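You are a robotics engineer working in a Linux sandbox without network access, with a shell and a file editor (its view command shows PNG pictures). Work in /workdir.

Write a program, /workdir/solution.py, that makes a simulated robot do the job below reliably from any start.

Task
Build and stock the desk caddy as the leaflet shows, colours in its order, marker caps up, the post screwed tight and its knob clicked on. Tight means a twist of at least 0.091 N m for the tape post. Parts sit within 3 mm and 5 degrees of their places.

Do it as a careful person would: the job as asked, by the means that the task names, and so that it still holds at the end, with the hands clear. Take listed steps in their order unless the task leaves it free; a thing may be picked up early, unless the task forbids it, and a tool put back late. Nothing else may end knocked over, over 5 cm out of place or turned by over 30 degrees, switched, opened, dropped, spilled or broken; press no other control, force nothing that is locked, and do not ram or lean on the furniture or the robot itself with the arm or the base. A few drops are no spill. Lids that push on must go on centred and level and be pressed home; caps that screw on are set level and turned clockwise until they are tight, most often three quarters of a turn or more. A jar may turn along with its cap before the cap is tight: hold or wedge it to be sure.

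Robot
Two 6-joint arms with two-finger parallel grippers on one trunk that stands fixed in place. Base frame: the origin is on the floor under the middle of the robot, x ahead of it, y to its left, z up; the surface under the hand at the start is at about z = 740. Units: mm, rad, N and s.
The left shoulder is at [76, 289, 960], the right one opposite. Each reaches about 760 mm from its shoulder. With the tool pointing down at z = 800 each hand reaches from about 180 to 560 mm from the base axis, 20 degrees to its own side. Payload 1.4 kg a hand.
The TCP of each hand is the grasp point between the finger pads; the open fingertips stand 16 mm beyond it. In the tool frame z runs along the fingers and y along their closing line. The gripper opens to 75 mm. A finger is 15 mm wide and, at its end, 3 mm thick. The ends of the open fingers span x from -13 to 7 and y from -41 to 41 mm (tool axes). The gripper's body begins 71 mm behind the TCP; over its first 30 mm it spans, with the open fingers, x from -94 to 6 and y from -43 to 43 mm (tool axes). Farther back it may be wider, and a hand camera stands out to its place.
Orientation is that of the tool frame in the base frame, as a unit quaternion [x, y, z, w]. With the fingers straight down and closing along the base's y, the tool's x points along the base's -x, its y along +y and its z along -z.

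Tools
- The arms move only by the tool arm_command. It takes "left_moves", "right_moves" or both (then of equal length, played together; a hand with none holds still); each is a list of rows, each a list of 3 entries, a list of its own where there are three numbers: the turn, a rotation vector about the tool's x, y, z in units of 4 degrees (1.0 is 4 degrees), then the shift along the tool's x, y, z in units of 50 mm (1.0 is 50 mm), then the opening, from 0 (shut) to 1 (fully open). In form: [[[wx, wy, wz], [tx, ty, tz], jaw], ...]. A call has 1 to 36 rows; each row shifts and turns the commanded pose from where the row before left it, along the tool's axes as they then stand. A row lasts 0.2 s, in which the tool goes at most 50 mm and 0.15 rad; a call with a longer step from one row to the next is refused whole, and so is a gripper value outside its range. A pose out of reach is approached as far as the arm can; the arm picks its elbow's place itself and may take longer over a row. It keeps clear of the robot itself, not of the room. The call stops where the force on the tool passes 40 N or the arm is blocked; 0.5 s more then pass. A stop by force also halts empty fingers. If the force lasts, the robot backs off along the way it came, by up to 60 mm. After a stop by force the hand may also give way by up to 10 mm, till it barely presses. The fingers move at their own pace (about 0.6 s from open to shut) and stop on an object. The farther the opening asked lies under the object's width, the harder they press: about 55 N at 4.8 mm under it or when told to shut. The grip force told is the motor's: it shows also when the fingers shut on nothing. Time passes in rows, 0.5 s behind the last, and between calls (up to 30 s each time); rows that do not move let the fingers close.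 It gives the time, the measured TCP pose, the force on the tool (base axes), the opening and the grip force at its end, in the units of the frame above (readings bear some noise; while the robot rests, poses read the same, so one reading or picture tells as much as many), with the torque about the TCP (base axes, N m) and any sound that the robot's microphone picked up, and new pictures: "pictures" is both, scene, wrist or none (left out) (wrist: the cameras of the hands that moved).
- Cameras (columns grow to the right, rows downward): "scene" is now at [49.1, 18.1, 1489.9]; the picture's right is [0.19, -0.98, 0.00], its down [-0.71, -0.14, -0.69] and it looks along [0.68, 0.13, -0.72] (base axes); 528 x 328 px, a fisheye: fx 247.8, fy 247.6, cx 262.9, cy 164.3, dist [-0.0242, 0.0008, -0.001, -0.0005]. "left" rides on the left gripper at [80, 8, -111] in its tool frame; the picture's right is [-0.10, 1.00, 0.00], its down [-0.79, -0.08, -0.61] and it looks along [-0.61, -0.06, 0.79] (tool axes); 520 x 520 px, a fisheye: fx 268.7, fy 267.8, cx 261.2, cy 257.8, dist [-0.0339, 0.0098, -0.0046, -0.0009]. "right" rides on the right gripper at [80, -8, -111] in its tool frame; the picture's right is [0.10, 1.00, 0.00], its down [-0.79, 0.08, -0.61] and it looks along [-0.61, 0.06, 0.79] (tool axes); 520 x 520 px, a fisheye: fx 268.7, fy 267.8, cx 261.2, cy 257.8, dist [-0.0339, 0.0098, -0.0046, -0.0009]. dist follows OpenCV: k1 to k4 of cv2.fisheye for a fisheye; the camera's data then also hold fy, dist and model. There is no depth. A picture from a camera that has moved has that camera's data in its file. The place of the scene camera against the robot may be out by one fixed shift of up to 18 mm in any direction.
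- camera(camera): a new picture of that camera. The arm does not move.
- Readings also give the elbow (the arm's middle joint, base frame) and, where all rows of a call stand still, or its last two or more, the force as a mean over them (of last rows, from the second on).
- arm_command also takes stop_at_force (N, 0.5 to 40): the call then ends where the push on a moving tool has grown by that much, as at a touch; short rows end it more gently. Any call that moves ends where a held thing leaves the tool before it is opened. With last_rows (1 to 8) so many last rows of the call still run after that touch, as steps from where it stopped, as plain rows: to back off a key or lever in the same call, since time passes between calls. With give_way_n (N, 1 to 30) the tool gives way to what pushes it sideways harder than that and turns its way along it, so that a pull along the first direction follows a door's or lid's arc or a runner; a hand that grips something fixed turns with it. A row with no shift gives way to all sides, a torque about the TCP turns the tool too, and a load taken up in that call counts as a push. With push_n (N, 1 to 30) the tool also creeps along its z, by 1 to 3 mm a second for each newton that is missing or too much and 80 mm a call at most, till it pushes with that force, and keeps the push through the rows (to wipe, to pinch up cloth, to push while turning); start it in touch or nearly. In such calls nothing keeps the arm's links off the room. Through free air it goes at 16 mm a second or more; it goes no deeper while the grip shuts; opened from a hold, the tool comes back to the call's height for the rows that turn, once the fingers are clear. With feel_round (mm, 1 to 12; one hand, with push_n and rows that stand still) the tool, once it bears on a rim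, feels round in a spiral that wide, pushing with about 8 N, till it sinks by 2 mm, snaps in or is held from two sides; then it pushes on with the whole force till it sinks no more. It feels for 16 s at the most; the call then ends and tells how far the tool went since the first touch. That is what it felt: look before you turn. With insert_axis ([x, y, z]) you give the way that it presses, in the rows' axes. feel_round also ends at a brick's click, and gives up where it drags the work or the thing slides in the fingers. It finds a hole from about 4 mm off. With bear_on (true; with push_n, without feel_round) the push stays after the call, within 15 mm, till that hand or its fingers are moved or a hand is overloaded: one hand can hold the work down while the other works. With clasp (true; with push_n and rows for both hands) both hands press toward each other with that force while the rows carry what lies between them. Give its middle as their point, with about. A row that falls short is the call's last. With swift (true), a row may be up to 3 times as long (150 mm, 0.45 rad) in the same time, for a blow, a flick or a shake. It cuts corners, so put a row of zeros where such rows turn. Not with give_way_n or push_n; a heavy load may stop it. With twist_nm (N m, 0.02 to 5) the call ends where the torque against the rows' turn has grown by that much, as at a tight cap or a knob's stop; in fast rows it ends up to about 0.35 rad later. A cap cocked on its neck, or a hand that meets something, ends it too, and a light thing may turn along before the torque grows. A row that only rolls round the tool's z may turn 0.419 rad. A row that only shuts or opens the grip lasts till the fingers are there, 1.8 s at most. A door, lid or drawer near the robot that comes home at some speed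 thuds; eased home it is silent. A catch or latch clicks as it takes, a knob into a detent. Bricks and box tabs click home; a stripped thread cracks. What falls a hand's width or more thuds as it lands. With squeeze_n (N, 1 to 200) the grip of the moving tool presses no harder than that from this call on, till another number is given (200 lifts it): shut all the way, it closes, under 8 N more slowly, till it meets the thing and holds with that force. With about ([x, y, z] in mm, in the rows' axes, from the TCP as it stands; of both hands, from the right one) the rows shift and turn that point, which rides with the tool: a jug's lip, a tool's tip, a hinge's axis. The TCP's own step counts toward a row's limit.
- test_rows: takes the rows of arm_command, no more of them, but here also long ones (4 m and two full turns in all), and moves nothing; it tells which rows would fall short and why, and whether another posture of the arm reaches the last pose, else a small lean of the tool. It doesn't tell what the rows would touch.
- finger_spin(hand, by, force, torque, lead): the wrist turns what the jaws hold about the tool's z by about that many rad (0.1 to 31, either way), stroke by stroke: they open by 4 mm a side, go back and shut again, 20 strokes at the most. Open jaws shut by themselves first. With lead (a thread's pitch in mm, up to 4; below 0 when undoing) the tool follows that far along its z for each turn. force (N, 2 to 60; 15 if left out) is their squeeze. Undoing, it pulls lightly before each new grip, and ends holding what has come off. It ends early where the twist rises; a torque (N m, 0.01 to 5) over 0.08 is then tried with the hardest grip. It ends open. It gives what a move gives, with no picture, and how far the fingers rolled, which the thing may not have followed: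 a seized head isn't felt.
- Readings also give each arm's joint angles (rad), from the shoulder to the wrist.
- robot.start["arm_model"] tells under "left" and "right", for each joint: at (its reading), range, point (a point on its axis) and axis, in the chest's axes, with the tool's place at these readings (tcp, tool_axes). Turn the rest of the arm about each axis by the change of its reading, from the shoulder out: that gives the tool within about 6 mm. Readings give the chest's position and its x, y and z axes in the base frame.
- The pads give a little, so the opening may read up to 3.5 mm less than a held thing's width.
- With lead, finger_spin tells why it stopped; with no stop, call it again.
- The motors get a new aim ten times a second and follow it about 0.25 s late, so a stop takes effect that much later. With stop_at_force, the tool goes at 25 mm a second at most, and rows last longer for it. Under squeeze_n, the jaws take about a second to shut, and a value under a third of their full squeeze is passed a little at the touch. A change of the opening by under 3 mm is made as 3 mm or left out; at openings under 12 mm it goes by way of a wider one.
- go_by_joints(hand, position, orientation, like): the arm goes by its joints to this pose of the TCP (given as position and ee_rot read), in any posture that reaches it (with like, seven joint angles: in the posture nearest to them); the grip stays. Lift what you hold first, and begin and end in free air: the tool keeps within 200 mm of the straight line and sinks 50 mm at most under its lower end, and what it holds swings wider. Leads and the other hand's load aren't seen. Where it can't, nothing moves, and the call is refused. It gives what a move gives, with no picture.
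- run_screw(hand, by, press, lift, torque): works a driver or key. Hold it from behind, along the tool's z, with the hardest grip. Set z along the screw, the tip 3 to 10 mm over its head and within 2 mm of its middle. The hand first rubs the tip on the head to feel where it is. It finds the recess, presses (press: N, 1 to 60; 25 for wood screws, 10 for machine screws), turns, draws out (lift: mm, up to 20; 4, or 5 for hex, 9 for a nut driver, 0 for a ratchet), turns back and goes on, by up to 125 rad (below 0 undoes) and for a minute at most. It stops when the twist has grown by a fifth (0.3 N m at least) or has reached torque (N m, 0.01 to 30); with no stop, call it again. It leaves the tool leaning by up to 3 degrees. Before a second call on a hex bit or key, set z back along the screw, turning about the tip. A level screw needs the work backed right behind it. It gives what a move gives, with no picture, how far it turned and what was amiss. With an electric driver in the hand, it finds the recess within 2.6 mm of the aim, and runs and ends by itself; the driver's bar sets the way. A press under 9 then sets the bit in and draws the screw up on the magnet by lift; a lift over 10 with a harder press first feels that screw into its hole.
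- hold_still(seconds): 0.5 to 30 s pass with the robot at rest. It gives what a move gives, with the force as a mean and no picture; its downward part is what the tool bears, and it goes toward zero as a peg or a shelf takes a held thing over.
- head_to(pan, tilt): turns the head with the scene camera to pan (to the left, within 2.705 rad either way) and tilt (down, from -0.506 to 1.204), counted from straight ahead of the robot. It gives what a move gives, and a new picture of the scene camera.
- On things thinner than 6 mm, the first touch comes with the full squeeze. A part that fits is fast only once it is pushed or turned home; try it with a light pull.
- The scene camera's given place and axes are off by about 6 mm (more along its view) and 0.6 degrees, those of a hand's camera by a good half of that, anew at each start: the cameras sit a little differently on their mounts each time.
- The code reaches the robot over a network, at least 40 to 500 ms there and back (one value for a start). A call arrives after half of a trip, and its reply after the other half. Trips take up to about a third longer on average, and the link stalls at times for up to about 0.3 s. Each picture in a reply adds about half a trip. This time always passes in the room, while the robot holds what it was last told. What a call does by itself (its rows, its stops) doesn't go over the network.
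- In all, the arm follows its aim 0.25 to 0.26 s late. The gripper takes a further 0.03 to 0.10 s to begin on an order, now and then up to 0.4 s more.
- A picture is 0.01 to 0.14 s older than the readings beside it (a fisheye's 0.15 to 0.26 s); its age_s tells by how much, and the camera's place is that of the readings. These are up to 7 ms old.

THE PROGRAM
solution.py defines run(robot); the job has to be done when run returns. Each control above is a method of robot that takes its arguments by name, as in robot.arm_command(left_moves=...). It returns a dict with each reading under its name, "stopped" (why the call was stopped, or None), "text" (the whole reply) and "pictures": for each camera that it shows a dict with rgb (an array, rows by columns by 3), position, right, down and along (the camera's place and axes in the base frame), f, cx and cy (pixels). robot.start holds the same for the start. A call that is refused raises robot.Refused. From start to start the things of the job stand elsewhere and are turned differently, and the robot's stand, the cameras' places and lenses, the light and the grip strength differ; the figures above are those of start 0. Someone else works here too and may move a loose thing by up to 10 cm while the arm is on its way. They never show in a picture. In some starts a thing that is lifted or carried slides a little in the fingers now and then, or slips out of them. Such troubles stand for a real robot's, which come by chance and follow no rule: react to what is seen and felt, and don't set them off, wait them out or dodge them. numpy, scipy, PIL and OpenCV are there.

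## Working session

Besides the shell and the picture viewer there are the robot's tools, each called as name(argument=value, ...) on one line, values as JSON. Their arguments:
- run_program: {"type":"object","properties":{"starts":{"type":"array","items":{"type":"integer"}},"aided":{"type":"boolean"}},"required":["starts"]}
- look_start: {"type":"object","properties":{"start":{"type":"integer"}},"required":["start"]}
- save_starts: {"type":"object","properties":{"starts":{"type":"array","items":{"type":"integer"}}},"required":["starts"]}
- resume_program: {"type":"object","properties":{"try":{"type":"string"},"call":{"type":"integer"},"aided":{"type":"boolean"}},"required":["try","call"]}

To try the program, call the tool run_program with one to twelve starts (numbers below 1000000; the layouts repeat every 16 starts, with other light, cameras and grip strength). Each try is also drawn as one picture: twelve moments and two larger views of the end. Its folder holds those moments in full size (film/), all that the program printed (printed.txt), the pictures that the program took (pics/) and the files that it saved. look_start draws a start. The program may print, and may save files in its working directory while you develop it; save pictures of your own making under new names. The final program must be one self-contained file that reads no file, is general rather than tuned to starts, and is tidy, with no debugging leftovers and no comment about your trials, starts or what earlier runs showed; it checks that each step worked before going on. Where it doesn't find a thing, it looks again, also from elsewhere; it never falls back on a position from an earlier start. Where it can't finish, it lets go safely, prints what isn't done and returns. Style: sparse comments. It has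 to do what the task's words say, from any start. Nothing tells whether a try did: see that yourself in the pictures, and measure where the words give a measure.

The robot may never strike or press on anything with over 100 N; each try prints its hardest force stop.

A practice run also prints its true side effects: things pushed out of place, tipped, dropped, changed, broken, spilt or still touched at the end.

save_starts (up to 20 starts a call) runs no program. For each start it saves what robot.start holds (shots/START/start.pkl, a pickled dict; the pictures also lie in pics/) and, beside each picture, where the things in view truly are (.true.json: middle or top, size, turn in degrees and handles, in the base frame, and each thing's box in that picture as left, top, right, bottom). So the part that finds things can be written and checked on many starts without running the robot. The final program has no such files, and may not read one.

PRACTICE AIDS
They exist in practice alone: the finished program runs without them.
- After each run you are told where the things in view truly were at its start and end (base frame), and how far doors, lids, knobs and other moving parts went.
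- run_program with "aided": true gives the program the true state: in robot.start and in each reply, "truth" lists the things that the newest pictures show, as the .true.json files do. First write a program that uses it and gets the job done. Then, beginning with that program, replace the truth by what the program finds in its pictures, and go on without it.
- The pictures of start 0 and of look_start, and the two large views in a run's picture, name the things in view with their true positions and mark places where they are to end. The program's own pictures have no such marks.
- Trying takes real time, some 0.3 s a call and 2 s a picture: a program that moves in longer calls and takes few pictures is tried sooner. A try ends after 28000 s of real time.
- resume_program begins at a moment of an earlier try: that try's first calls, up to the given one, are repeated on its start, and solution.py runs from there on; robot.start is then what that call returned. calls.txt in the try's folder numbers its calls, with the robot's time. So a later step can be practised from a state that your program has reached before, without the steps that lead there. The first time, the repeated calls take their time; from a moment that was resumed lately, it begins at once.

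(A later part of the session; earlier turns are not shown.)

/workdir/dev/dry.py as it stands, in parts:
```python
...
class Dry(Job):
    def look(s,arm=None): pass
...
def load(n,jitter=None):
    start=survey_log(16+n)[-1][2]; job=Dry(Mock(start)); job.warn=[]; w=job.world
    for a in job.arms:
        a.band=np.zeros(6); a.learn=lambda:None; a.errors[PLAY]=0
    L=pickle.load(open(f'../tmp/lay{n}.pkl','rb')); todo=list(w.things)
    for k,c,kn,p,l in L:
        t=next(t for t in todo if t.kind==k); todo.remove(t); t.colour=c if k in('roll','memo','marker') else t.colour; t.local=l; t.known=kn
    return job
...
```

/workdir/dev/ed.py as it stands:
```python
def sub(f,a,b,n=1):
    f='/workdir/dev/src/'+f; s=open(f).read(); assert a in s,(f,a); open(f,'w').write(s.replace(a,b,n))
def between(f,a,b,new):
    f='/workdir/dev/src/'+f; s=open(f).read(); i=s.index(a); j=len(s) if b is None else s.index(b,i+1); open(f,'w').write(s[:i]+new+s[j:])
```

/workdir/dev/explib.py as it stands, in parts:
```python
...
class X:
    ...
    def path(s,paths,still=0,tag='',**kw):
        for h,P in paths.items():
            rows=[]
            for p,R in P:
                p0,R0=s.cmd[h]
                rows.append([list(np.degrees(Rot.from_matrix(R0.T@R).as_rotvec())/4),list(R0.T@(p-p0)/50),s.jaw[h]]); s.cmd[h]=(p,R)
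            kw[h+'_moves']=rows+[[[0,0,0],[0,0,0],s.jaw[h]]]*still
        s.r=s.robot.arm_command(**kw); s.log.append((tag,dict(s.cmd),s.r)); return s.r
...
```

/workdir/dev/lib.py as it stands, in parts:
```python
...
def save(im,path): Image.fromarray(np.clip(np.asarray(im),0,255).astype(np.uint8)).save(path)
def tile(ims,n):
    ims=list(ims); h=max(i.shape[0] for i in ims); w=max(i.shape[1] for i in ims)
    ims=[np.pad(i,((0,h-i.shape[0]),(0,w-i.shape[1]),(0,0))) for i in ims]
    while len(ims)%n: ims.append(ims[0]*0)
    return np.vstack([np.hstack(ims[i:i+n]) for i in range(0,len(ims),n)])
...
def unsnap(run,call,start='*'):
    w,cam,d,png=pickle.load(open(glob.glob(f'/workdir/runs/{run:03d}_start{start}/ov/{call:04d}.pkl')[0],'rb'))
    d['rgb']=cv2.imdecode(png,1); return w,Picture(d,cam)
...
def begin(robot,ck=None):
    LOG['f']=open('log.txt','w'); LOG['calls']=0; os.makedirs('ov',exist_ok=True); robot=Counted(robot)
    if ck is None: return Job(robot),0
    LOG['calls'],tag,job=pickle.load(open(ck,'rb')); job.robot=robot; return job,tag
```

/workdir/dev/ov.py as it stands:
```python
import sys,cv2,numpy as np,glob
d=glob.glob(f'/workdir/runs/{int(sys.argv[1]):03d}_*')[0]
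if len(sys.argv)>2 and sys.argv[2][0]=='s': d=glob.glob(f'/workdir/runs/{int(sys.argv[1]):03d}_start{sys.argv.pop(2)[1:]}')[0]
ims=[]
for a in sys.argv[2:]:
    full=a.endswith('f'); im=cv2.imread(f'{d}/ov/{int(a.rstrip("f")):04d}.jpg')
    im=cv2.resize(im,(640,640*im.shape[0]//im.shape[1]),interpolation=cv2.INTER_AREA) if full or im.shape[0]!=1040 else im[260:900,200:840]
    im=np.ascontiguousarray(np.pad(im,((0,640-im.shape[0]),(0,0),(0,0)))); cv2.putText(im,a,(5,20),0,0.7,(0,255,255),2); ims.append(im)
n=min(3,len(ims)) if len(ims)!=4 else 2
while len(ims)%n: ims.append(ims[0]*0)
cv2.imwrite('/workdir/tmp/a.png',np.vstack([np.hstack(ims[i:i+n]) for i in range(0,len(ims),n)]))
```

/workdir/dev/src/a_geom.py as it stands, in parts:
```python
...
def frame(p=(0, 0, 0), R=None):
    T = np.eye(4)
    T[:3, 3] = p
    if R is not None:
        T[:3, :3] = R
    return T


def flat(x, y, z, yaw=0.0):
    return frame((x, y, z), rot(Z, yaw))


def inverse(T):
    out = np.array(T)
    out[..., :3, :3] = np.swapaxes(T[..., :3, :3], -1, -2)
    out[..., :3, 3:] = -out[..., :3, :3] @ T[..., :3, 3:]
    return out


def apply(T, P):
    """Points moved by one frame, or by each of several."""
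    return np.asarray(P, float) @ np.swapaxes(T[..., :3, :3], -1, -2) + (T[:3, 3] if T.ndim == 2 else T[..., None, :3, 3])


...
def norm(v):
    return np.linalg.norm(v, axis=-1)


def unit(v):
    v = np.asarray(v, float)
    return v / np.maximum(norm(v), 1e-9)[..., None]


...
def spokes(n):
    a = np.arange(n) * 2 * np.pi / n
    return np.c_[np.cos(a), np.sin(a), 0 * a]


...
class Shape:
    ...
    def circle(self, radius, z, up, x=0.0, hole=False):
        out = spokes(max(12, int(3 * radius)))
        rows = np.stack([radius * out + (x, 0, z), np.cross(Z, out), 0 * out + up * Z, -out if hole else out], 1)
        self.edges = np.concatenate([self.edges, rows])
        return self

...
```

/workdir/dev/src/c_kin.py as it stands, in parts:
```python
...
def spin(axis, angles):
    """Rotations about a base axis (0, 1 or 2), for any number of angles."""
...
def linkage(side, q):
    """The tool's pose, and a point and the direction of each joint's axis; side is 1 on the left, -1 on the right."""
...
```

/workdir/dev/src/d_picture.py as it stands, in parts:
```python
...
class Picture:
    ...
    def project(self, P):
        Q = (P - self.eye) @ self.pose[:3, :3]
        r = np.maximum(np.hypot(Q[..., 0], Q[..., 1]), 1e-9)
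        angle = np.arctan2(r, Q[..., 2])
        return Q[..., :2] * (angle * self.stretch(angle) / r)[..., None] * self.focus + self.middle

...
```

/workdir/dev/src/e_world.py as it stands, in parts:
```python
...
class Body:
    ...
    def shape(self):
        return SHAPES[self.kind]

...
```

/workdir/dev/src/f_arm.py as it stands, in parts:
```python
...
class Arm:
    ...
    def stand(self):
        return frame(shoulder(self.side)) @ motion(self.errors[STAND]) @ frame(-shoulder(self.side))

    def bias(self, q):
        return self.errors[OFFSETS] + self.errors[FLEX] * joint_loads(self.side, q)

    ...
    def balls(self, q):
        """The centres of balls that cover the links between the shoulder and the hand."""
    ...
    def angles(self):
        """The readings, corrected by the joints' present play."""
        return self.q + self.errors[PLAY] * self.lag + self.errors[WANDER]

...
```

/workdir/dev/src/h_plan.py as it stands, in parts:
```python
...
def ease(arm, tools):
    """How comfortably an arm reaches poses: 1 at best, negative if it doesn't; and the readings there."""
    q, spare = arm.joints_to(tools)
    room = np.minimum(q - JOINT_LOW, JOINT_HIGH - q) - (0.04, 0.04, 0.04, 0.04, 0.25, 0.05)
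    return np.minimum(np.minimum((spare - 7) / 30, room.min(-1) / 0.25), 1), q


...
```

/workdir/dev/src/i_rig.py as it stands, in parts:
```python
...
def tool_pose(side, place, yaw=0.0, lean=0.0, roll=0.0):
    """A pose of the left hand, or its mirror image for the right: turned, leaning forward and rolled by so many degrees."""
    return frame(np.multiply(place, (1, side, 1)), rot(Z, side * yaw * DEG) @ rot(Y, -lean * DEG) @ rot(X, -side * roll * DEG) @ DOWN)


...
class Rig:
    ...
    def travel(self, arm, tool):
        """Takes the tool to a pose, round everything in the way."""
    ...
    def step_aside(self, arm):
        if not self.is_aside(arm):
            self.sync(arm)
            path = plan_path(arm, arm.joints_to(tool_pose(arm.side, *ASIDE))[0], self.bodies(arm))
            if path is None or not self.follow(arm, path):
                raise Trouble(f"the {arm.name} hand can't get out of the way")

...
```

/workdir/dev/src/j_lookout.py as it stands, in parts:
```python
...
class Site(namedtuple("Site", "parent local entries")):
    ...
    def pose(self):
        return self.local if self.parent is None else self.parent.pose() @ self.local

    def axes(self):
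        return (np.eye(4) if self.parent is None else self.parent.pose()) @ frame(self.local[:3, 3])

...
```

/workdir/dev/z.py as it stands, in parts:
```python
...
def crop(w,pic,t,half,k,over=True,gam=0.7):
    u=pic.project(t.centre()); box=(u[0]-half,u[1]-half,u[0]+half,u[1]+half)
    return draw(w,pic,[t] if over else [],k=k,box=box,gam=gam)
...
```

```bash
cd /workdir; grep -vE "settle|ready" runs/032_start6/log.txt | cut -c1-170 | head -150
```

```text
[444] plan purple roll right 1.63 lean 20.00 (-2.4 0.0 20.1) None
[447]   sight purple roll <e0.97 c0.90 s1.00 n145>
[449]   sight purple roll <e0.96 c0.87 s1.00 n145>
[450]   at grasp (-0.3 -0.0 0.7 0.4 0.3 0.0)
[451]   width 41.30 grip 11.50
[453]   held <e0.91 c0.87 s0.83 n121> width 41.30 (-0.8 -0.0 -2.1 -0.2 -0.0 0.1)
[456]   sight base <e0.79 c0.72 s0.47 n372>
[456]   approach <e0.84 c0.79 s0.81 n118> (-0.9 0.6 11.2 -0.3 -0.2 0.1) grip (-1.0 -0.0 -1.6 -0.3 0.2 0.1)
[458]   sight base <e0.81 c0.67 s0.47 n369>
[458]   approach <e0.92 c0.86 s0.81 n118> (0.0 -0.9 -4.3 -0.2 -0.3 0.0) grip (-0.9 -0.1 -2.0 -0.2 0.4 0.1)
[460]   entry 50.20 (0.1 -0.1 44.1) (-7.9 -4.3 0.0)
[463]   down (-0.1 -0.4 -3.2 0.1 -0.0 -0.2) force (-0.1 -0.3 2.0)
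[464]   seen (-0.2 0.3 -3.7 -0.3 -0.2 -0.2) force (-0.6 0.0 1.2)
[464] TROUBLE the purple roll does not sit right
[469]   sight base <e0.87 c0.64 s0.46 n340>
[469]   approach <e0.90 c0.85 s0.83 n120> (-0.7 0.6 13.3 0.5 0.1 0.3) grip (-0.9 -0.1 -2.1 -0.4 -0.0 0.2)
[471]   sight base <e0.89 c0.64 s0.44 n327>
[471]   approach <e0.86 c0.76 s0.81 n117> (0.2 -0.6 -2.4 -0.0 -0.3 0.2) grip (-0.8 -0.1 -2.2 -0.3 -0.0 0.1)
[473]   entry 50.20 (-0.5 0.0 42.6) (-5.6 -4.3 -0.7)
[476]   down (-0.5 -0.5 -2.6 0.1 -0.0 0.1) force (0.2 0.3 1.5)
[477]   seen (-0.5 -0.1 -3.3 -0.3 0.1 0.0) force (-5.2 -3.9 2.1)
[481]   sight purple roll <e0.98 c0.81 s0.57 n82>
[481]   released (-1.1 -0.0 0.8 -0.0 0.6 0.0)
[481] === checkpoint 9
[481] plan orange roll right 1.63 lean 20.00 (-2.4 0.0 20.1) None
[484]   sight orange roll <e0.92 c0.75 s1.00 n145>
[486]   sight orange roll <e0.98 c0.79 s1.00 n145>
[487]   at grasp (0.8 -0.1 0.8 0.0 0.3 0.1)
[488]   width 41.30 grip 8.90
[490]   held <e0.95 c0.71 s0.82 n119> width 41.30 (-1.0 -0.0 -1.7 -0.1 0.5 0.1)
[493]   sight base <e0.89 c0.70 s0.46 n342>
[493]   approach <e0.92 c0.52 s0.81 n118> (-1.5 -1.1 12.3 0.4 0.1 0.0) grip (-0.9 -0.1 -1.9 -0.1 -0.0 0.0)
[495]   sight base <e0.89 c0.64 s0.44 n328>
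[495]   approach <e0.94 c0.53 s0.81 n118> (-1.3 0.2 0.7 0.4 0.1 0.2) grip (-0.9 -0.1 -1.9 -0.1 -0.2 0.0)
[497]   entry 50.20 (0.1 0.9 45.1) (-3.2 -1.0 1.0)
[500]   down (-0.1 0.5 1.3 0.2 0.0 0.0) force (-0.2 0.9 3.1)
[501]   seen (-0.7 -0.3 1.0 -1.0 0.3 0.2) force (-1.1 -0.4 2.2)
[505]   sight orange roll <e0.78 c0.84 s0.57 n83>
[505]   released (0.2 0.2 0.6 -0.5 0.3 -0.0)
[505] === checkpoint 10
[505] plan black roll right 1.36 lean 40.00 (-4.5 0.0 18.9) None
[508]   sight black roll <e0.18 c0.10 s1.00 n146 NO>
[508] TROUBLE the black roll is not where it was
[522] find again black roll (0.3) (1.0 0.0 0.0 602.3 0.0 1.0 0.0 -289.3 0.0 0.0 1.0 740.0)
[522] plan black roll right 1.63 lean 20.00 (-2.4 0.0 20.1) None
[525]   sight black roll <e0.83 c0.50 s1.00 n145>
[527]   sight black roll <e0.84 c0.48 s1.00 n145>
[529]   at grasp (1.0 0.5 -0.3 0.0 0.2 0.1)
[530]   width 41.30 grip 14.60
[532]   held <e0.91 c0.50 s0.80 n116> width 41.30 (-2.6 -0.0 -0.5 0.1 0.6 -0.0)
[535]   sight base <e0.89 c0.65 s0.47 n347>
[535]   approach <e0.79 c0.48 s0.83 n121> (1.8 -0.2 13.6 0.5 -0.3 0.4) grip (-2.6 0.0 -0.4 0.0 -0.2 -0.0)
[537]   sight base <e0.86 c0.65 s0.44 n329>
[537]   approach <e0.85 c0.55 s0.81 n117> (2.1 -2.2 -4.1 -0.3 -0.5 0.1) grip (-2.5 0.0 -0.6 0.0 -0.3 -0.0)
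[539]   entry 35.20 (-0.8 0.6 27.2) (-12.2 -8.3 -0.7)
[541]   down (0.0 -0.4 0.2 0.2 0.1 0.1) force (1.0 0.8 4.4)
[542]   seen (0.4 -0.0 0.3 -0.4 0.0 -0.1) force (1.2 1.7 3.6)
[546]   sight black roll <e0.86 c0.44 s0.74 n108>
[546]   released (0.2 -0.2 0.5 0.5 -0.0 -0.0)
[546] === checkpoint 11
[546] plan white roll right 1.84 lean 20.00 (-2.4 0.0 18.1) None
[549]   sight white roll <e0.97 c0.50 s1.00 n145>
[551]   sight white roll <e0.97 c0.29 s1.00 n145>
[552]   at grasp (1.4 -0.3 0.4 0.2 0.3 -0.0)
[553]   width 41.30 grip 13.10
[555]   held <e0.74 c0.00 s0.81 n117> width 41.30 (-1.0 0.0 -0.9 -0.1 0.4 0.0)
[558]   sight base <e0.86 c0.75 s0.44 n330>
[558]   approach <e0.77 c0.10 s0.81 n118> (0.5 -1.0 12.3 -0.4 0.5 -0.0) grip (-0.7 0.0 -1.4 -0.4 0.7 0.1)
[560]   sight base <e0.88 c0.76 s0.42 n315>
[560]   approach <e0.83 c0.07 s0.81 n117> (1.2 1.3 0.6 0.0 -0.0 -0.2) grip (-0.8 -0.0 -1.4 -0.3 0.7 0.2)
[562]   entry 20.20 (0.2 0.0 14.0) (-5.7 -4.3 0.4)
[563]   down (0.2 -0.1 1.7 0.1 0.0 -0.1) force (0.2 0.0 5.1)
[564]   seen (-0.5 -0.8 1.9 -0.1 0.4 0.0) force (-1.0 0.0 4.3)
[568]   sight white roll <e0.91 c0.37 s0.79 n114>
[568]   released (-0.2 0.1 1.6 0.1 0.1 0.0)
[568] === checkpoint 12
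[568] plan knob right 1.65 lean 30.00 (3.5 0.0 17.6) None
[570] ODD {'the right forearm leant on something, up to 6 N': ''}
[571] ODD {'the right forearm leant on something, up to 5 N': ''}
[571]   sight knob <e0.77 c0.90 s1.00 n102>
[572] ODD {'the right forearm leant on something, up to 10 N': ''}
[573] ODD {'the right forearm leant on something, up to 9 N': ''}
[573]   sight knob <e0.68 c0.91 s1.00 n102>
[574] ODD {'the right forearm leant on something, up to 12 N': ''}
[574] SHORT (-0.3 72.9 35.4 44.1 1.7 -0.7)
[574] TROUBLE the right hand has met something
[575] ODD {'the right forearm leant on something, up to 12 N': ''}
[576] ODD {'the right forearm leant on something, up to 12 N': ''}
[576] plan knob right 1.66 lean 30.00 (3.5 0.0 17.6) None
[578] ODD {'the right forearm leant on something, up to 7 N': ''}
[579] ODD {'the right forearm leant on something, up to 7 N': ''}
[579]   sight knob <e0.69 c0.91 s1.00 n102>
[580] ODD {'the right forearm leant on something, up to 10 N': ''}
[581] ODD {'the right forearm leant on something, up to 9 N': ''}
[581]   sight knob <e0.63 c0.90 s1.00 n102>
[582] ODD {'the right forearm leant on something, up to 14 N': ''}
[582] SHORT (-5.3 67.6 28.2 23.4 -0.8 -1.6)
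[582] TROUBLE the right hand has met something
[583] ODD {'the right forearm leant on something, up to 14 N': ''}
[584] ODD {'the right forearm leant on something, up to 13 N': ''}
[584] plan knob right 1.64 lean 20.00 (-2.4 0.0 20.1) None
[587]   sight knob <e0.80 c0.92 s0.86 n100>
[589]   sight knob <e0.80 c0.94 s0.91 n105>
[593]   at grasp (2.5 2.3 -1.3 -0.5 0.7 0.2)
[594]   width 36.50 grip 49.80
[596]   held <e0.92 c0.93 s0.78 n87> width 36.20 (-1.1 0.0 1.7 0.0 1.4 -0.0)
[599]   sight base <e0.88 c0.73 s0.46 n339>
[599]   approach <e0.75 c0.94 s0.75 n81> (-1.2 -1.3 12.0 -1.4 0.1 0.6) grip (-1.3 0.0 1.6 0.1 2.7 -0.0)
[601]   sight base <e0.86 c0.80 s0.43 n322>
[601]   approach <e0.66 c0.95 s0.76 n84> (0.8 -1.0 -3.8 -0.2 -0.0 -0.0) grip (-1.2 0.1 1.5 0.0 2.4 -0.1)
[603]   entry 14.00 (-0.1 1.3 7.0) (-6.9 -4.7 -0.1)
[604]   entry 11.00 (-0.2 1.2 5.9) (-7.9 -5.5 -0.5)
[605]   down (-0.4 1.3 2.2 0.2 0.1 0.0) force (0.7 0.7 4.2)
[606]   press 6 (-0.3 1.2 0.8 0.1 0.1 0.1) force (-0.2 -0.4 7.2)
[607]   press 10 (-0.2 1.2 -0.5 0.1 0.1 0.0) force (5.8 4.8 10.7)
[608] ODD {'heard': 'snap'}
[608]   press 14 (0.1 0.6 -2.5 -0.0 -0.0 0.0) force (-6.6 -4.6 11.4)
[612]   sight knob <e0.70 c0.93 s0.84 n98>
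[612]   released (0.1 0.3 1.5 0.4 0.9 0.0)
[612] === checkpoint 13
[612] plan yellow memo left 1.54 lean 10.00 (-1.2 0.0 74.9) None
[617]   sight yellow memo <e1.00 c0.94 s1.00 n126>
[619]   sight yellow memo <e0.99 c0.94 s1.00 n126>
[620]   at grasp (-0.9 -0.8 -0.1 -0.3 0.1 0.1)
[621]   width 41.60 grip 14.30
[623]   held <e0.86 c0.83 s0.83 n104> width 41.60 (-0.4 0.1 -2.1 0.2 0.4 0.0)
[626]   sight base <e0.91 c0.27 s0.30 n203>
[626]   approach <e0.82 c0.66 s0.80 n101> (0.3 1.7 18.8 0.5 -0.2 0.2) grip (-0.4 0.1 -1.6 0.3 0.3 0.1)
[628]   sight base <e0.91 c0.08 s0.27 n181>
[628]   approach <e0.94 c0.53 s0.84 n106> (-0.5 -0.6 -1.8 -0.1 -0.0 0.1) grip (-0.3 0.1 -1.5 0.2 0.2 0.2)
[630]   entry 65.80 (0.7 0.2 58.3) (2.4 0.7 1.9)
[632]   entry 50.80 (0.4 -0.9 43.8) (-5.0 0.8 -0.9)
[635]   down (0.8 0.0 0.8 -0.2 -0.0 -0.2) force (2.1 -0.6 4.8)
[636]   seen (-0.8 -0.0 1.1 -0.3 1.6 -0.1) force (2.7 -0.9 3.7)
[640]   sight yellow memo <e1.00 c0.76 s0.49 n62>
[640]   released (0.7 0.5 2.2 0.2 -0.7 0.2)
[640] === checkpoint 14
[640] plan pink memo left 1.23 lean 40.00 (0.0 4.5 73.4) (270.0 440.0 740.0)
[643]   sight pink memo <e0.90 c0.92 s1.00 n118>
[645]   sight pink memo <e0.99 c0.77 s1.00 n118>
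[648]   at grasp (-1.4 -0.6 -0.0 0.0 -0.2 0.1)
[649]   width 20.80 grip 14.30
[651]   held <e0.76 c0.95 s0.74 n87> width 20.80 (1.1 -0.1 -0.3 -0.2 0.8 0.0)
[654]   approach <e0.88 c0.93 s0.75 n88> (-2.2 -0.0 12.9 -0.7 -0.1 -0.1) grip (1.9 0.2 -1.6 0.1 0.0 0.5)
[656]   approach <e0.75 c0.93 s0.75 n89> (-0.5 -0.9 -1.0 -0.5 0.4 -0.2) grip (1.8 0.1 -1.5 0.2 -0.1 0.5)
[658]   down (1.1 1.2 1.3 0.3 -0.2 0.1) force (-2.1 -2.2 6.8)
[662]   sight pink memo <e0.87 c0.93 s1.00 n118>
[662]   released (-0.3 -1.0 -0.0 -0.0 0.0 0.6)
[662] plan pink memo left 1.54 lean 10.00 (-1.2 0.0 74.9) None
[665]   sight pink memo <e0.94 c0.91 s1.00 n126>
```

View /workdir/runs/032_start6/film.png

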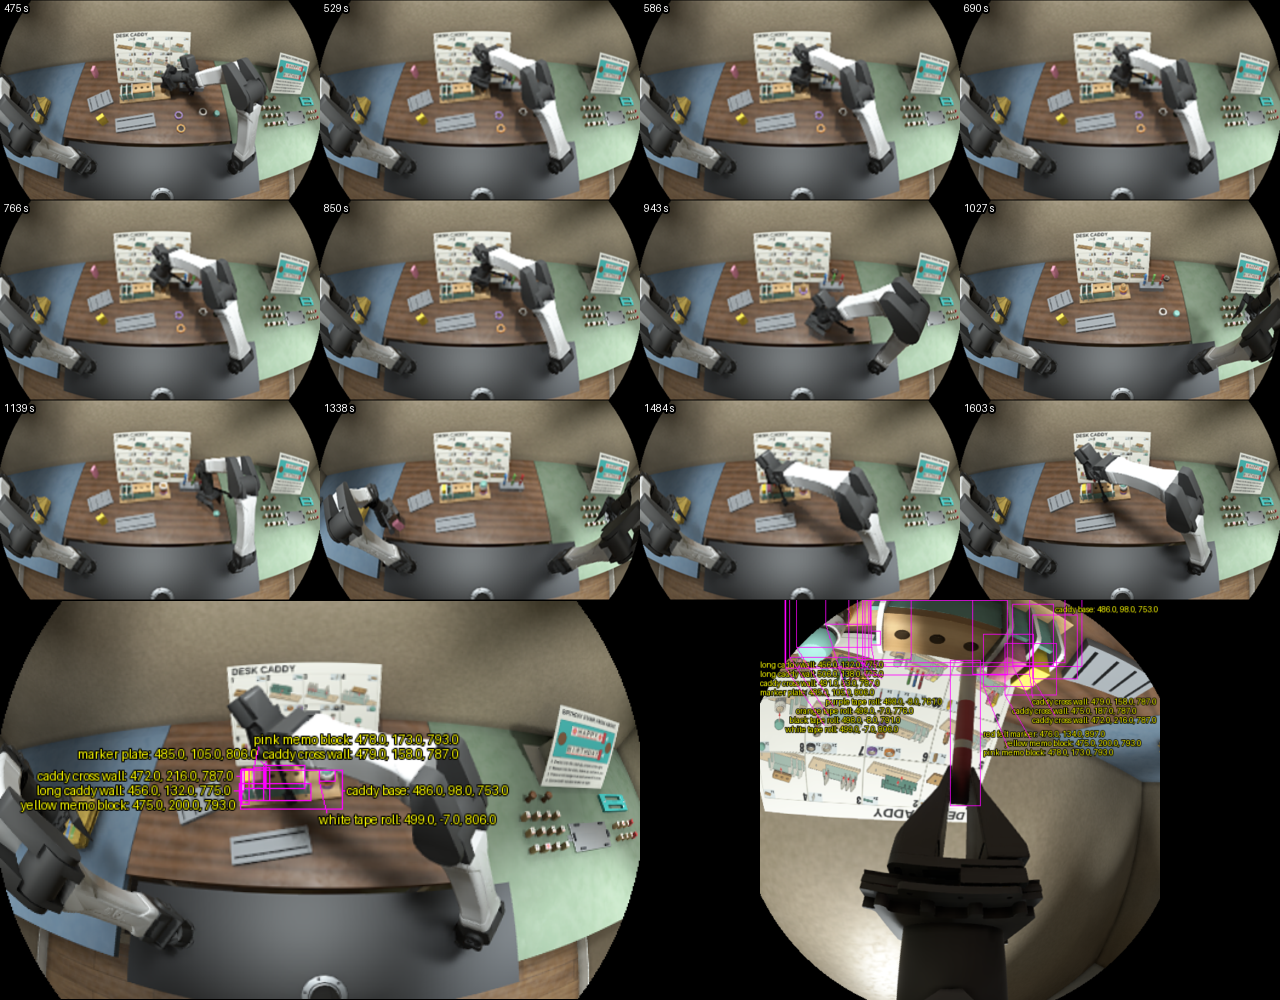

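```bash
cd /workdir; grep -vE "settle|ready" runs/032_start6/log.txt | cut -c1-170 | sed -n '151,200p'; cd dev; python - <<'E'
from lib import *
f=open('../runs/032_start6/stiff.pkl','rb')
try:
    while 1:
        r=pickle.load(f)
        if r[2]==-1 and r[0] in (570,574,582,587,593): print(r[0],r[3],r[4],linkage(-1,r[4])[0][:3,3])
except EOFError: pass
E
python ov.py 32 571 573
```

```text
[667]   sight pink memo <e0.93 c0.91 s1.00 n126>
[668]   at grasp (-1.3 0.1 0.0 -0.2 0.1 0.1)
[669]   width 41.60 grip 14.00
[671]   held <e0.91 c0.85 s0.81 n102> width 41.60 (-1.2 -0.1 -3.1 0.1 -0.6 -0.3)
[674]   sight base <e0.84 c0.08 s0.31 n208>
[674]   approach <e0.93 c0.50 s0.79 n99> (0.1 1.5 13.3 0.5 0.6 0.4) grip (-2.1 -0.1 -2.7 -0.3 0.1 -0.3)
[676]   sight base <e0.87 c0.13 s0.31 n208>
[676]   approach <e0.91 c0.34 s0.78 n98> (2.2 -1.1 -0.8 -0.2 -0.2 -0.4) grip (-1.8 0.0 -3.3 -0.3 -0.0 -0.3)
[678]   entry 65.80 (0.9 1.1 60.2) (-0.5 -0.4 1.6)
[680]   entry 50.80 (0.9 0.5 44.5) (-0.5 0.2 1.0)
[683]   down (0.5 0.2 1.1 -0.1 0.0 -0.1) force (3.1 -0.3 4.7)
[684]   seen (0.4 0.5 0.8 -0.0 -0.5 -0.1) force (1.9 -0.5 3.4)
[688]   sight pink memo <e0.91 c0.81 s0.44 n56>
[688]   released (-0.1 -0.0 1.3 -0.1 -0.5 -0.0)
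[688] === checkpoint 15
[688] plan red marker right 1.35 lean 45.00 (-4.9 0.0 112.9) None
[693]   sight red marker <e0.55 c0.80 s0.71 n84>
[695]   sight red marker <e0.34 c0.69 s0.70 n83>
[696]   at grasp (-0.2 -0.2 0.2 0.3 -0.0 -0.2)
[697]   width 12.70 grip 17.10
[699]   held <e0.84 c0.59 s0.79 n92> width 12.70 (-3.3 -0.0 -0.6 -0.2 0.1 0.2)
[702]   sight base <e0.79 c0.79 s0.15 n110>
[702]   approach <e0.88 c0.53 s0.91 n106> (-3.6 -0.3 10.3 -1.2 -1.0 0.2) grip (-4.9 0.2 3.7 -0.1 1.6 0.1)
[704]   sight base <e0.74 c0.85 s0.19 n140>
[704]   approach <e0.91 c0.63 s0.79 n91> (0.2 -1.3 -3.8 -0.7 -0.5 0.0) grip (-5.6 0.2 4.4 -0.2 1.8 0.0)
[706]   entry 60.50 (-0.1 -0.7 51.7) (-2.3 -3.1 0.4)
[709]   down (-2.3 1.8 -0.1 0.3 0.4 0.0) force (0.4 0.4 4.0)
[710]   seen (-4.1 6.3 -0.4 0.9 0.7 -0.0) force (0.1 0.2 3.8)
[710] TROUBLE the red marker does not sit right
[715]   sight base <e0.81 c0.73 s0.18 n130>
[715]   approach <e0.96 c0.53 s0.82 n99> (2.1 -3.9 10.9 -2.0 -1.0 -0.2) grip (-6.4 0.4 5.6 -0.1 2.8 -0.0)
[717]   sight base <e0.71 c0.61 s0.19 n140>
[717]   approach <e0.95 c0.60 s0.79 n91> (1.2 -0.9 -3.1 -0.3 -0.4 0.0) grip (-6.6 0.4 5.6 -0.1 2.7 -0.1)
[719]   entry 60.50 (0.5 0.4 52.4) (-2.4 -4.0 0.2)
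[721] TROUBLE the red marker is held up
[726]   sight base <e0.62 c0.61 s0.18 n135>
[726]   approach <e0.97 c0.56 s0.81 n92> (3.4 -3.8 7.1 -0.8 -0.7 -0.1) grip (-6.5 0.4 5.9 -0.1 3.1 -0.1)
[728]   sight base <e0.68 c0.61 s0.18 n132>
[728]   approach <e0.98 c0.59 s0.77 n89> (-0.0 -0.6 -0.4 -0.2 -0.1 0.1) grip (-6.9 0.5 6.1 -0.1 3.2 -0.2)
[730]   entry 60.50 (0.5 -0.0 50.5) (-3.3 -4.9 -0.4)
[731] TROUBLE the red marker is held up
[736]   sight base <e0.80 c0.64 s0.13 n94>
[736]   approach <e0.99 c0.58 s0.82 n95> (1.1 -1.6 11.3 -0.6 -0.3 -0.2) grip (-6.3 0.4 6.3 -0.0 3.9 -0.2)
[738]   sight base <e0.61 c0.75 s0.17 n123>
[738]   approach <e0.97 c0.59 s0.79 n91> (0.5 -0.6 -0.3 -0.5 -0.2 0.1) grip (-6.7 0.5 6.3 -0.1 4.2 -0.3)
[740]   entry 60.50 (-0.4 0.3 54.8) (-0.6 0.0 1.3)
[742] TROUBLE the red marker is held up
[747]   sight base <e0.86 c0.73 s0.10 n77>
[747]   approach <e0.97 c0.62 s0.82 n95> (0.1 -3.3 12.4 -1.0 -0.3 0.0) grip (-6.0 0.5 6.7 -0.0 5.2 -0.3)
[749]   sight base <e0.74 c0.69 s0.14 n105>
570 [ 0.2   0.91  1.57  1.1   1.8  -0.43] [ 0.2   0.86  1.55  1.09  1.79 -0.42] [ 375.4 -293.1  785.8]
574 [ 0.2   0.98  1.57  1.04  1.8  -0.42] [ 0.2   0.89  1.53  1.    1.79 -0.42] [ 392.6 -288.4  768.8]
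582 [ 0.19  0.98  1.57  1.04  1.8  -0.42] [ 0.2   0.9   1.54  1.02  1.8  -0.42] [ 385.2 -289.6  768.5]
587 [-0.07  0.25  2.38  0.2   1.28 -0.73] [-0.07  0.26  2.38  0.21  1.29 -0.72] [ 358.1 -301.7  788.6]
593 [-0.06  0.39  2.39  0.07  1.29 -0.71] [-0.06  0.37  2.39  0.1   1.29 -0.71] [ 358.  -299.1  759.1]
```

View /workdir/tmp/a.png

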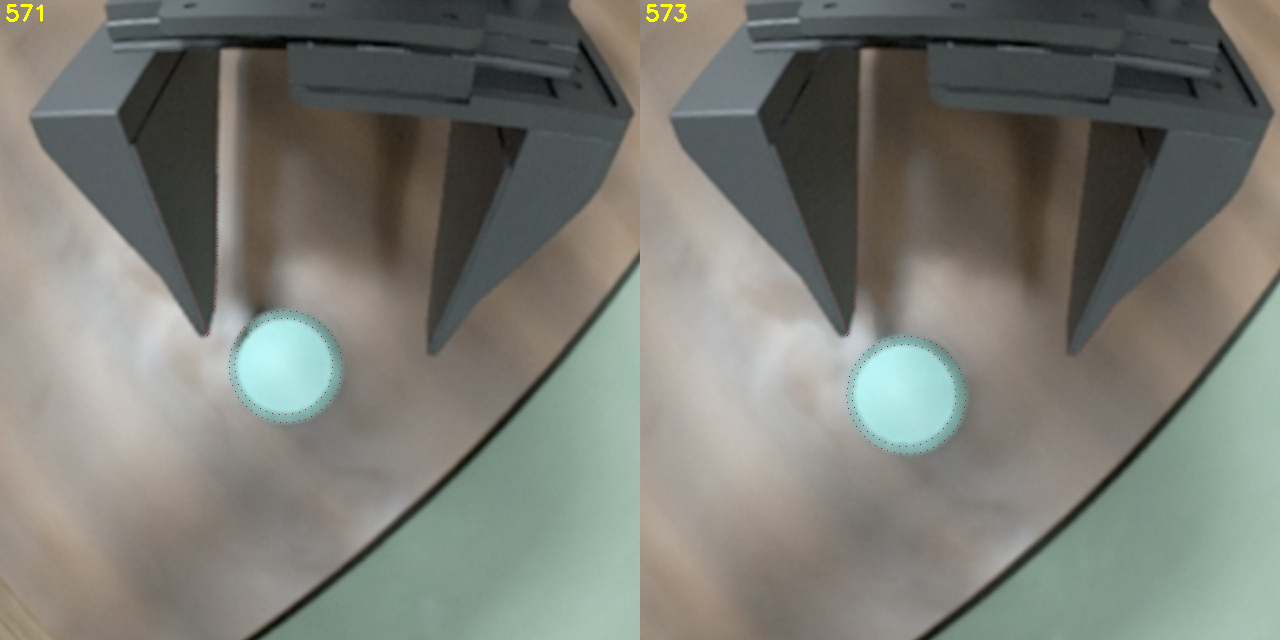

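```bash
cd /workdir; cat dev/ov.py dev/z.py; ls runs/032_start6/film; grep -h "leant" runs/0*/log.txt | cut -c1-100 | sort | uniq -c | head; grep -l "leant" runs/0*/log.txt
```

```text
import sys,cv2,numpy as np,glob
d=glob.glob(f'/workdir/runs/{int(sys.argv[1]):03d}_*')[0]
if len(sys.argv)>2 and sys.argv[2][0]=='s': d=glob.glob(f'/workdir/runs/{int(sys.argv[1]):03d}_start{sys.argv.pop(2)[1:]}')[0]
ims=[]
for a in sys.argv[2:]:
    full=a.endswith('f'); im=cv2.imread(f'{d}/ov/{int(a.rstrip("f")):04d}.jpg')
    im=cv2.resize(im,(640,640*im.shape[0]//im.shape[1]),interpolation=cv2.INTER_AREA) if full or im.shape[0]!=1040 else im[260:900,200:840]
    im=np.ascontiguousarray(np.pad(im,((0,640-im.shape[0]),(0,0),(0,0)))); cv2.putText(im,a,(5,20),0,0.7,(0,255,255),2); ims.append(im)
n=min(3,len(ims)) if len(ims)!=4 else 2
while len(ims)%n: ims.append(ims[0]*0)
cv2.imwrite('/workdir/tmp/a.png',np.vstack([np.hstack(ims[i:i+n]) for i in range(0,len(ims),n)]))
from lib import *
def crop(w,pic,t,half,k,over=True,gam=0.7):
    u=pic.project(t.centre()); box=(u[0]-half,u[1]-half,u[0]+half,u[1]+half)
    return draw(w,pic,[t] if over else [],k=k,box=box,gam=gam)
if __name__=='__main__':
    run,kind,half,k=int(sys.argv[1]),sys.argv[2],int(sys.argv[3]),int(sys.argv[4]); ims=[]
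    for c in sys.argv[5:]:
        w,pic=unsnap(run,int(c)); w.look(pic)
        t=min([t for t in w.things if kind in str(t)],key=lambda t:norm(t.centre()-pic.eye)); print(c,t,fmt(t.match),t.centre())
        ims.append(crop(w,pic,t,half,k))
    save(tile(ims,min(4,len(ims))),'../tmp/a.png')
00_475s.png
01_529s.png
02_586s.png
03_690s.png
04_766s.png
05_850s.png
06_943s.png
07_1027s.png
08_1139s.png
09_1338s.png
10_1484s.png
11_1603s.png
      1 [570] ODD {'the right forearm leant on something, up to 6 N': ''}
      1 [571] ODD {'the right forearm leant on something, up to 5 N': ''}
      1 [572] ODD {'the right forearm leant on something, up to 10 N': ''}
      1 [573] ODD {'the right forearm leant on something, up to 9 N': ''}
      1 [574] ODD {'the right forearm leant on something, up to 12 N': ''}
      1 [575] ODD {'the right forearm leant on something, up to 12 N': ''}
      1 [576] ODD {'the right forearm leant on something, up to 12 N': ''}
      1 [578] ODD {'the right forearm leant on something, up to 7 N': ''}
      1 [579] ODD {'the right forearm leant on something, up to 7 N': ''}
      1 [580] ODD {'the right forearm leant on something, up to 10 N': ''}
runs/032_start6/log.txt
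```

```bash
cd /workdir; grep -E "^(57[0-9]|58[0-4]) " runs/032_start6/calls.txt | tr '\n' ';'; python -c "
from PIL import Image
im=Image.open('runs/032_start6/film/08_1139s.png'); print(im.size); w,h=im.size
im.crop((w//2,0,w,h)).resize((w,2*h)).save('tmp/a.png')"
```

```text
570 1134.9 s arm_command;571 1136.0 s arm_command;572 1138.8 s arm_command;573 1139.8 s arm_command;574 1142.8 s arm_command;575 1143.8 s arm_command;576 1147.7 s arm_command;577 1148.9 s go_by_joints;578 1151.0 s arm_command;579 1152.0 s arm_command;580 1154.8 s arm_command;581 1155.9 s arm_command;582 1158.7 s arm_command;583 1159.7 s arm_command;584 1163.6 s arm_command;(640, 400)
```

View /workdir/tmp/a.png

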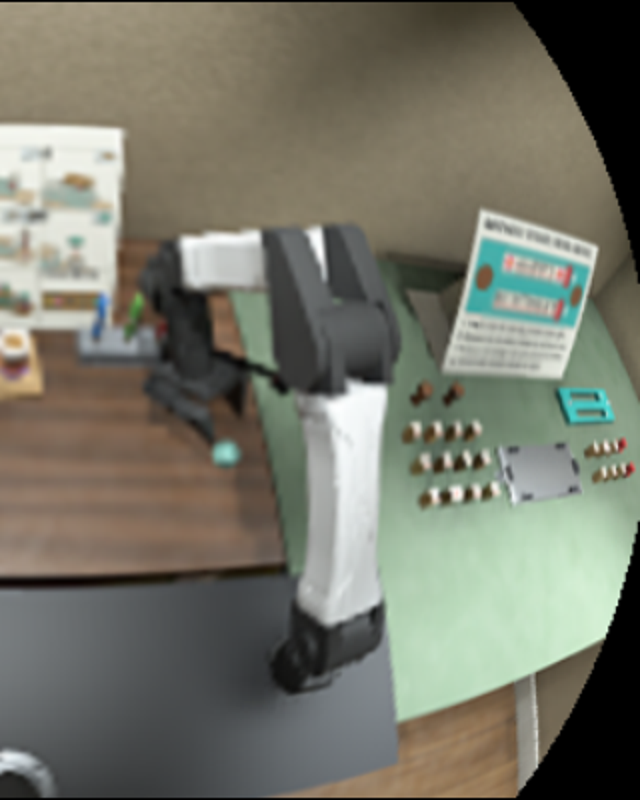

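```bash
cd /workdir/dev; python - <<'E'
from lib import *
for c in (571,573):
    w,pic=unsnap(32,c); a=w.arms[1]
    T,P,A=linkage(-1,a.angles()+a.bias(a.q)); P=apply(a.stand(),P); print(P,a.pose()[:3,3])
    R4x=A[4]
    for t in w.things:
        if t.kind=='marker':
            top=apply(t.pose(),122*Z); print(t,top,'in tool',apply(inverse(a.pose()),top),'from wrist',top-P[4],norm(top-P[4]),(top-P[4])@A[4],(top-P[4])@A[3],(top-P[4])@unit(P[4]-P[3]))
print(a.balls(a.q))
E
```

```text
[[  72.03 -309.06  964.1 ]
 [  91.57 -304.82  964.28]
 [ 290.78 -262.77 1132.35]
 [ 492.42 -217.91  987.6 ]
 [ 464.3  -223.52  919.38]
 [ 464.3  -223.52  919.38]] [ 382.98 -303.84  790.82]
red marker [ 534.02 -226.37  866.03] in tool [-112.97  -47.33 -139.52] from wrist [ 69.71  -2.85 -53.35] 87.83263890554622 -83.12351971576776 -17.585735173565876 22.90696013699894
green marker [ 533.9  -179.47  865.82] in tool [-140.73  -12.66 -154.6 ] from wrist [ 69.6   44.05 -53.57] 98.25509171956394 -92.24804225746688 28.277157314838554 19.593061132107103
blue marker [ 534.03 -133.2   865.64] in tool [-168.27   21.37 -169.6 ] from wrist [ 69.73  90.32 -53.74] 126.1321745607918 -101.45607013493945 73.46591887429919 16.19650122845032
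[[  72.14 -308.96  964.09]
 [  91.68 -304.69  964.28]
 [ 291.78 -262.13 1131.14]
 [ 492.52 -217.22  985.14]
 [ 467.65 -222.16  915.62]
 [ 467.65 -222.16  915.62]] [ 392.52 -301.13  782.54]
red marker [ 533.95 -226.39  866.04] in tool [-107.62  -44.83 -137.73] from wrist [ 66.3   -4.23 -49.59] 82.90363796771496 -77.2273523904491 -18.28650735802741 24.58644498884812
green marker [ 533.84 -179.49  865.82] in tool [-135.58  -10.14 -152.38] from wrist [ 66.2   42.68 -49.81] 93.18725451754135 -86.58046111248862 27.56024611265793 21.69389211558517
blue marker [ 533.99 -133.22  865.64] in tool [-163.32   23.91 -166.93] from wrist [ 66.34  88.94 -49.98] 121.69626022462802 -96.02497615150291 72.72336474988288 18.720272331212602
[[ 171.86 -287.53 1030.81]
 [ 211.96 -278.95 1064.08]
 [ 252.05 -270.38 1097.35]
 [ 292.15 -261.81 1130.62]
 [ 492.13 -216.85  983.62]
 [ 466.97 -221.89  914.21]
 [ 445.29 -227.28 1003.27]
 [ 398.45 -237.71 1022.92]
 [ 351.61 -248.13 1042.57]
 [ 304.76 -258.56 1062.22]
 [ 257.92 -268.99 1081.86]
 [ 407.46 -235.12  936.74]]
```

```bash
cd /workdir; cat > solution.py <<'E'
import sys; sys.path.insert(0,'/workdir/dev')
from lib import *
def run(robot):
    job,first=begin(robot); L,R=job.arms
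    job.step_aside(L)
    def aimed(eye,target):
        z=unit(np.subtract(target,eye)); x=unit(np.cross(z,Z)); C=frame(eye,np.array([x,np.cross(z,x),z]).T)
        best=None
        for a in range(0,360,15):
            T=C@flat(0,0,0,a*DEG)@inverse(L.camera.local); e=ease(L,T)[0]
            if best is None or e>best[0]: best=(e,T)
        print(best[0]); return best[1]
    job.travel(R,tool_pose(-1,(400,300,900),0,0,0)); job.look()
    job.travel(L,aimed((400,60,1080),(400,-300,1080))); job.look(L)
    job.travel(R,tool_pose(-1,(480,300,900),0,30,0)); job.look(L)
    job.travel(R,tool_pose(-1,(330,60,900),-42,0,0)); job.travel(L,aimed((500,280,1080),(330,-60,1080))); job.look(L); job.look()
E
```

```text
(no output)
```

run_program(starts=[0])

```text
start 0: the program crashed; ended at 28 s after 13 calls; force stops 0; side effects: none; picture: runs/033_start0/film.png
truly, at the start (base frame, mm): caddy base middle [405.0, -30.0, 753.0], turned -88.0 degrees; long caddy wall middle [249.0, -31.0, 772.0], turned -103.0 degrees; long caddy wall middle [290.0, -40.0, 772.0], turned -103.0 degrees; caddy cross wall middle [461.0, 276.0, 777.0], turned -4.0 degrees; caddy cross wall middle [459.0, 238.0, 777.0], turned -4.0 degrees; caddy cross wall middle [456.0, 200.0, 777.0], turned -4.0 degrees; caddy cross wall middle [454.0, 162.0, 777.0], turned -4.0 degrees; marker plate middle [402.0, 345.0, 748.0], turned 175.0 degrees; red felt marker middle [480.0, -366.0, 805.0], turned -90.0 degrees; blue felt marker middle [480.0, -274.0, 805.0], turned -90.0 degrees; green felt marker middle [480.0, -320.0, 805.0], turned -90.0 degrees; yellow memo block middle [327.0, -243.0, 779.0], turned 116.0 degrees; pink memo block middle [298.0, 149.0, 779.0],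 turned -121.0 degrees; purple tape roll middle [396.0, -462.0, 747.0], turned 147.0 degrees; orange tape roll middle [396.0, -242.0, 747.0], turned -128.0 degrees; black tape roll middle [314.0, -467.0, 747.0], turned 156.0 degrees
truly, at the end (base frame, mm): caddy base middle [405.0, -30.0, 753.0], turned -88.0 degrees; long caddy wall middle [249.0, -31.0, 772.0], turned -103.0 degrees; long caddy wall middle [290.0, -40.0, 772.0], turned -103.0 degrees; caddy cross wall middle [461.0, 276.0, 777.0], turned -4.0 degrees; caddy cross wall middle [459.0, 238.0, 777.0], turned -4.0 degrees; caddy cross wall middle [456.0, 200.0, 777.0], turned -4.0 degrees; caddy cross wall middle [454.0, 162.0, 777.0], turned -4.0 degrees; marker plate middle [402.0, 345.0, 748.0], turned 175.0 degrees; red felt marker middle [480.0, -366.0, 805.0], turned -90.0 degrees; blue felt marker middle [480.0, -274.0, 805.0], turned -90.0 degrees; green felt marker middle [480.0, -320.0, 805.0], turned -90.0 degrees; yellow memo block middle [327.0, -243.0, 779.0], turned 116.0 degrees; pink memo block middle [298.0, 149.0, 779.0], turned -121.0 degrees; purple tape roll middle [396.0, -462.0, 747.0], turned 147.0 degrees; orange tape roll middle [396.0, -242.0, 747.0], turned -128.0 degrees; black tape roll middle [314.0, -467.0, 747.0], turned 156.0 degrees
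1.0
Traceback (most recent call last):
  File "solution.py", line 16, in run
    job.travel(R,tool_pose(-1,(330,60,900),-42,0,0)); job.travel(L,aimed((500,280,1080),(330,-60,1080))); job.look(L); job.look()
    ~~~~~~~~~~^^^^^^^^^^^^^^^^^^^^^^^^^^^^^^^^^^^^^^
  File "/workdir/dev/src/i_rig.py", line 126, in travel
    raise Trouble(f"the {arm.name} hand was stopped on its way")
lib.Trouble: the right hand was stopped on its way
```

```bash
cd /workdir/dev; cat ../runs/033_start0/log.txt; ls ../runs/033_start0/ov; cat > w1.py <<'E'
from lib import *
ims=[]
for c in map(int,sys.argv[2:]):
    w,pic=unsnap(int(sys.argv[1]),c); a=w.arms[1]; k=2
    im=cv2.resize((255*(pic.rgb/255.)**0.6).astype(np.uint8),None,fx=k,fy=k,interpolation=cv2.INTER_CUBIC)
    T,P,A=linkage(-1,a.angles()+a.bias(a.q)); P=apply(a.stand(),P)
    f=lambda P:((pic.project(P)+.5)*k).round().astype(np.int32)
    cv2.polylines(im,[f(np.r_[P[1:5],[a.pose()[:3,3]]])],False,(255,255,0))
    for s in (-1,1):
        for d in (25,50,75,100): cv2.circle(im,tuple(f(P[4]+s*d*A[4])),2,(255,0,255) if s>0 else (0,255,255),-1)
    for b in a.balls(a.q):
        u=unit(np.cross(b-pic.eye,Z)); v=unit(np.cross(b-pic.eye,u)); cv2.polylines(im,[f(b+BALL_RADIUS*spokes(24)[:,:2]@[u,v])],True,(255,0,0))
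    for body in a.fingers+[a.palm]:
        for s in body.shape.solids: cv2.polylines(im,[cv2.convexHull(f(apply(body.pose(),s.points)))],True,(0,255,0))
    ims.append(im[130:910,130:910] if im.shape[0]==1040 else im)
save(tile(ims,2),'../tmp/a.png')
E
python w1.py 33 $(ls ../runs/033_start0/ov/*.pkl | sed 's/.*\/0*//; s/.pkl//' | tail -2)
```

```text
[13] SHORT (324.3 105.6 -174.3 300.7 -1.4 -0.8)
0005.jpg
0005.pkl
0008.jpg
0008.pkl
0011.jpg
0011.pkl
```

View /workdir/tmp/a.png

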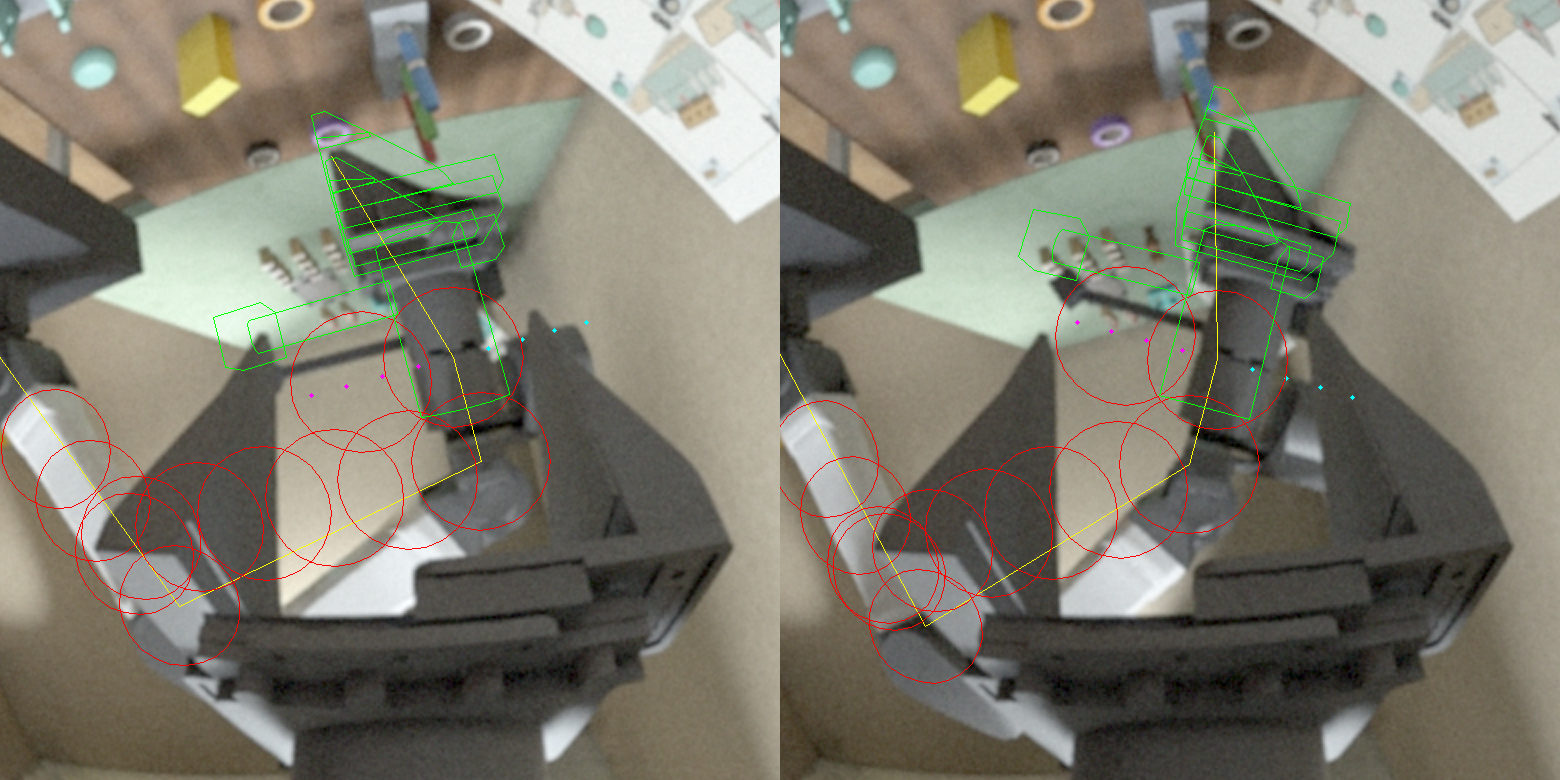

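```bash
cd /workdir/dev; python - <<'E'
from ed import *
between('f_arm.py','''        fore = (wrist - elbow)''','''        return apply(self.stand(), np.stack''','''        bend = elbow + FOREARM[0] * spin(2, -self.side * q[..., 0]) @ spin(1, q[..., 1] + q[..., 2]) @ X
        centres = [P[..., 1, :] + t * (elbow - P[..., 1, :]) for t in (0.4, 0.6, 0.8, 1)] + [wrist, hand]
        centres += [wrist + t * (bend - wrist) for t in (0.2, 0.4, 0.6, 0.8, 1)] + [hand + 50 * self.side * axes[..., 4, :]]
''')
E
sed -i 's/w,pic=unsnap(int(sys.argv\[1\]),c); a=w.arms\[1\]; k=2/w,pic=unsnap(int(sys.argv[1]),c); a=w.arms[1]; k=2; pic.middle=pic.middle+(8,20)/' w1.py; python w1.py 33 8 11
```

```text
(no output)
```

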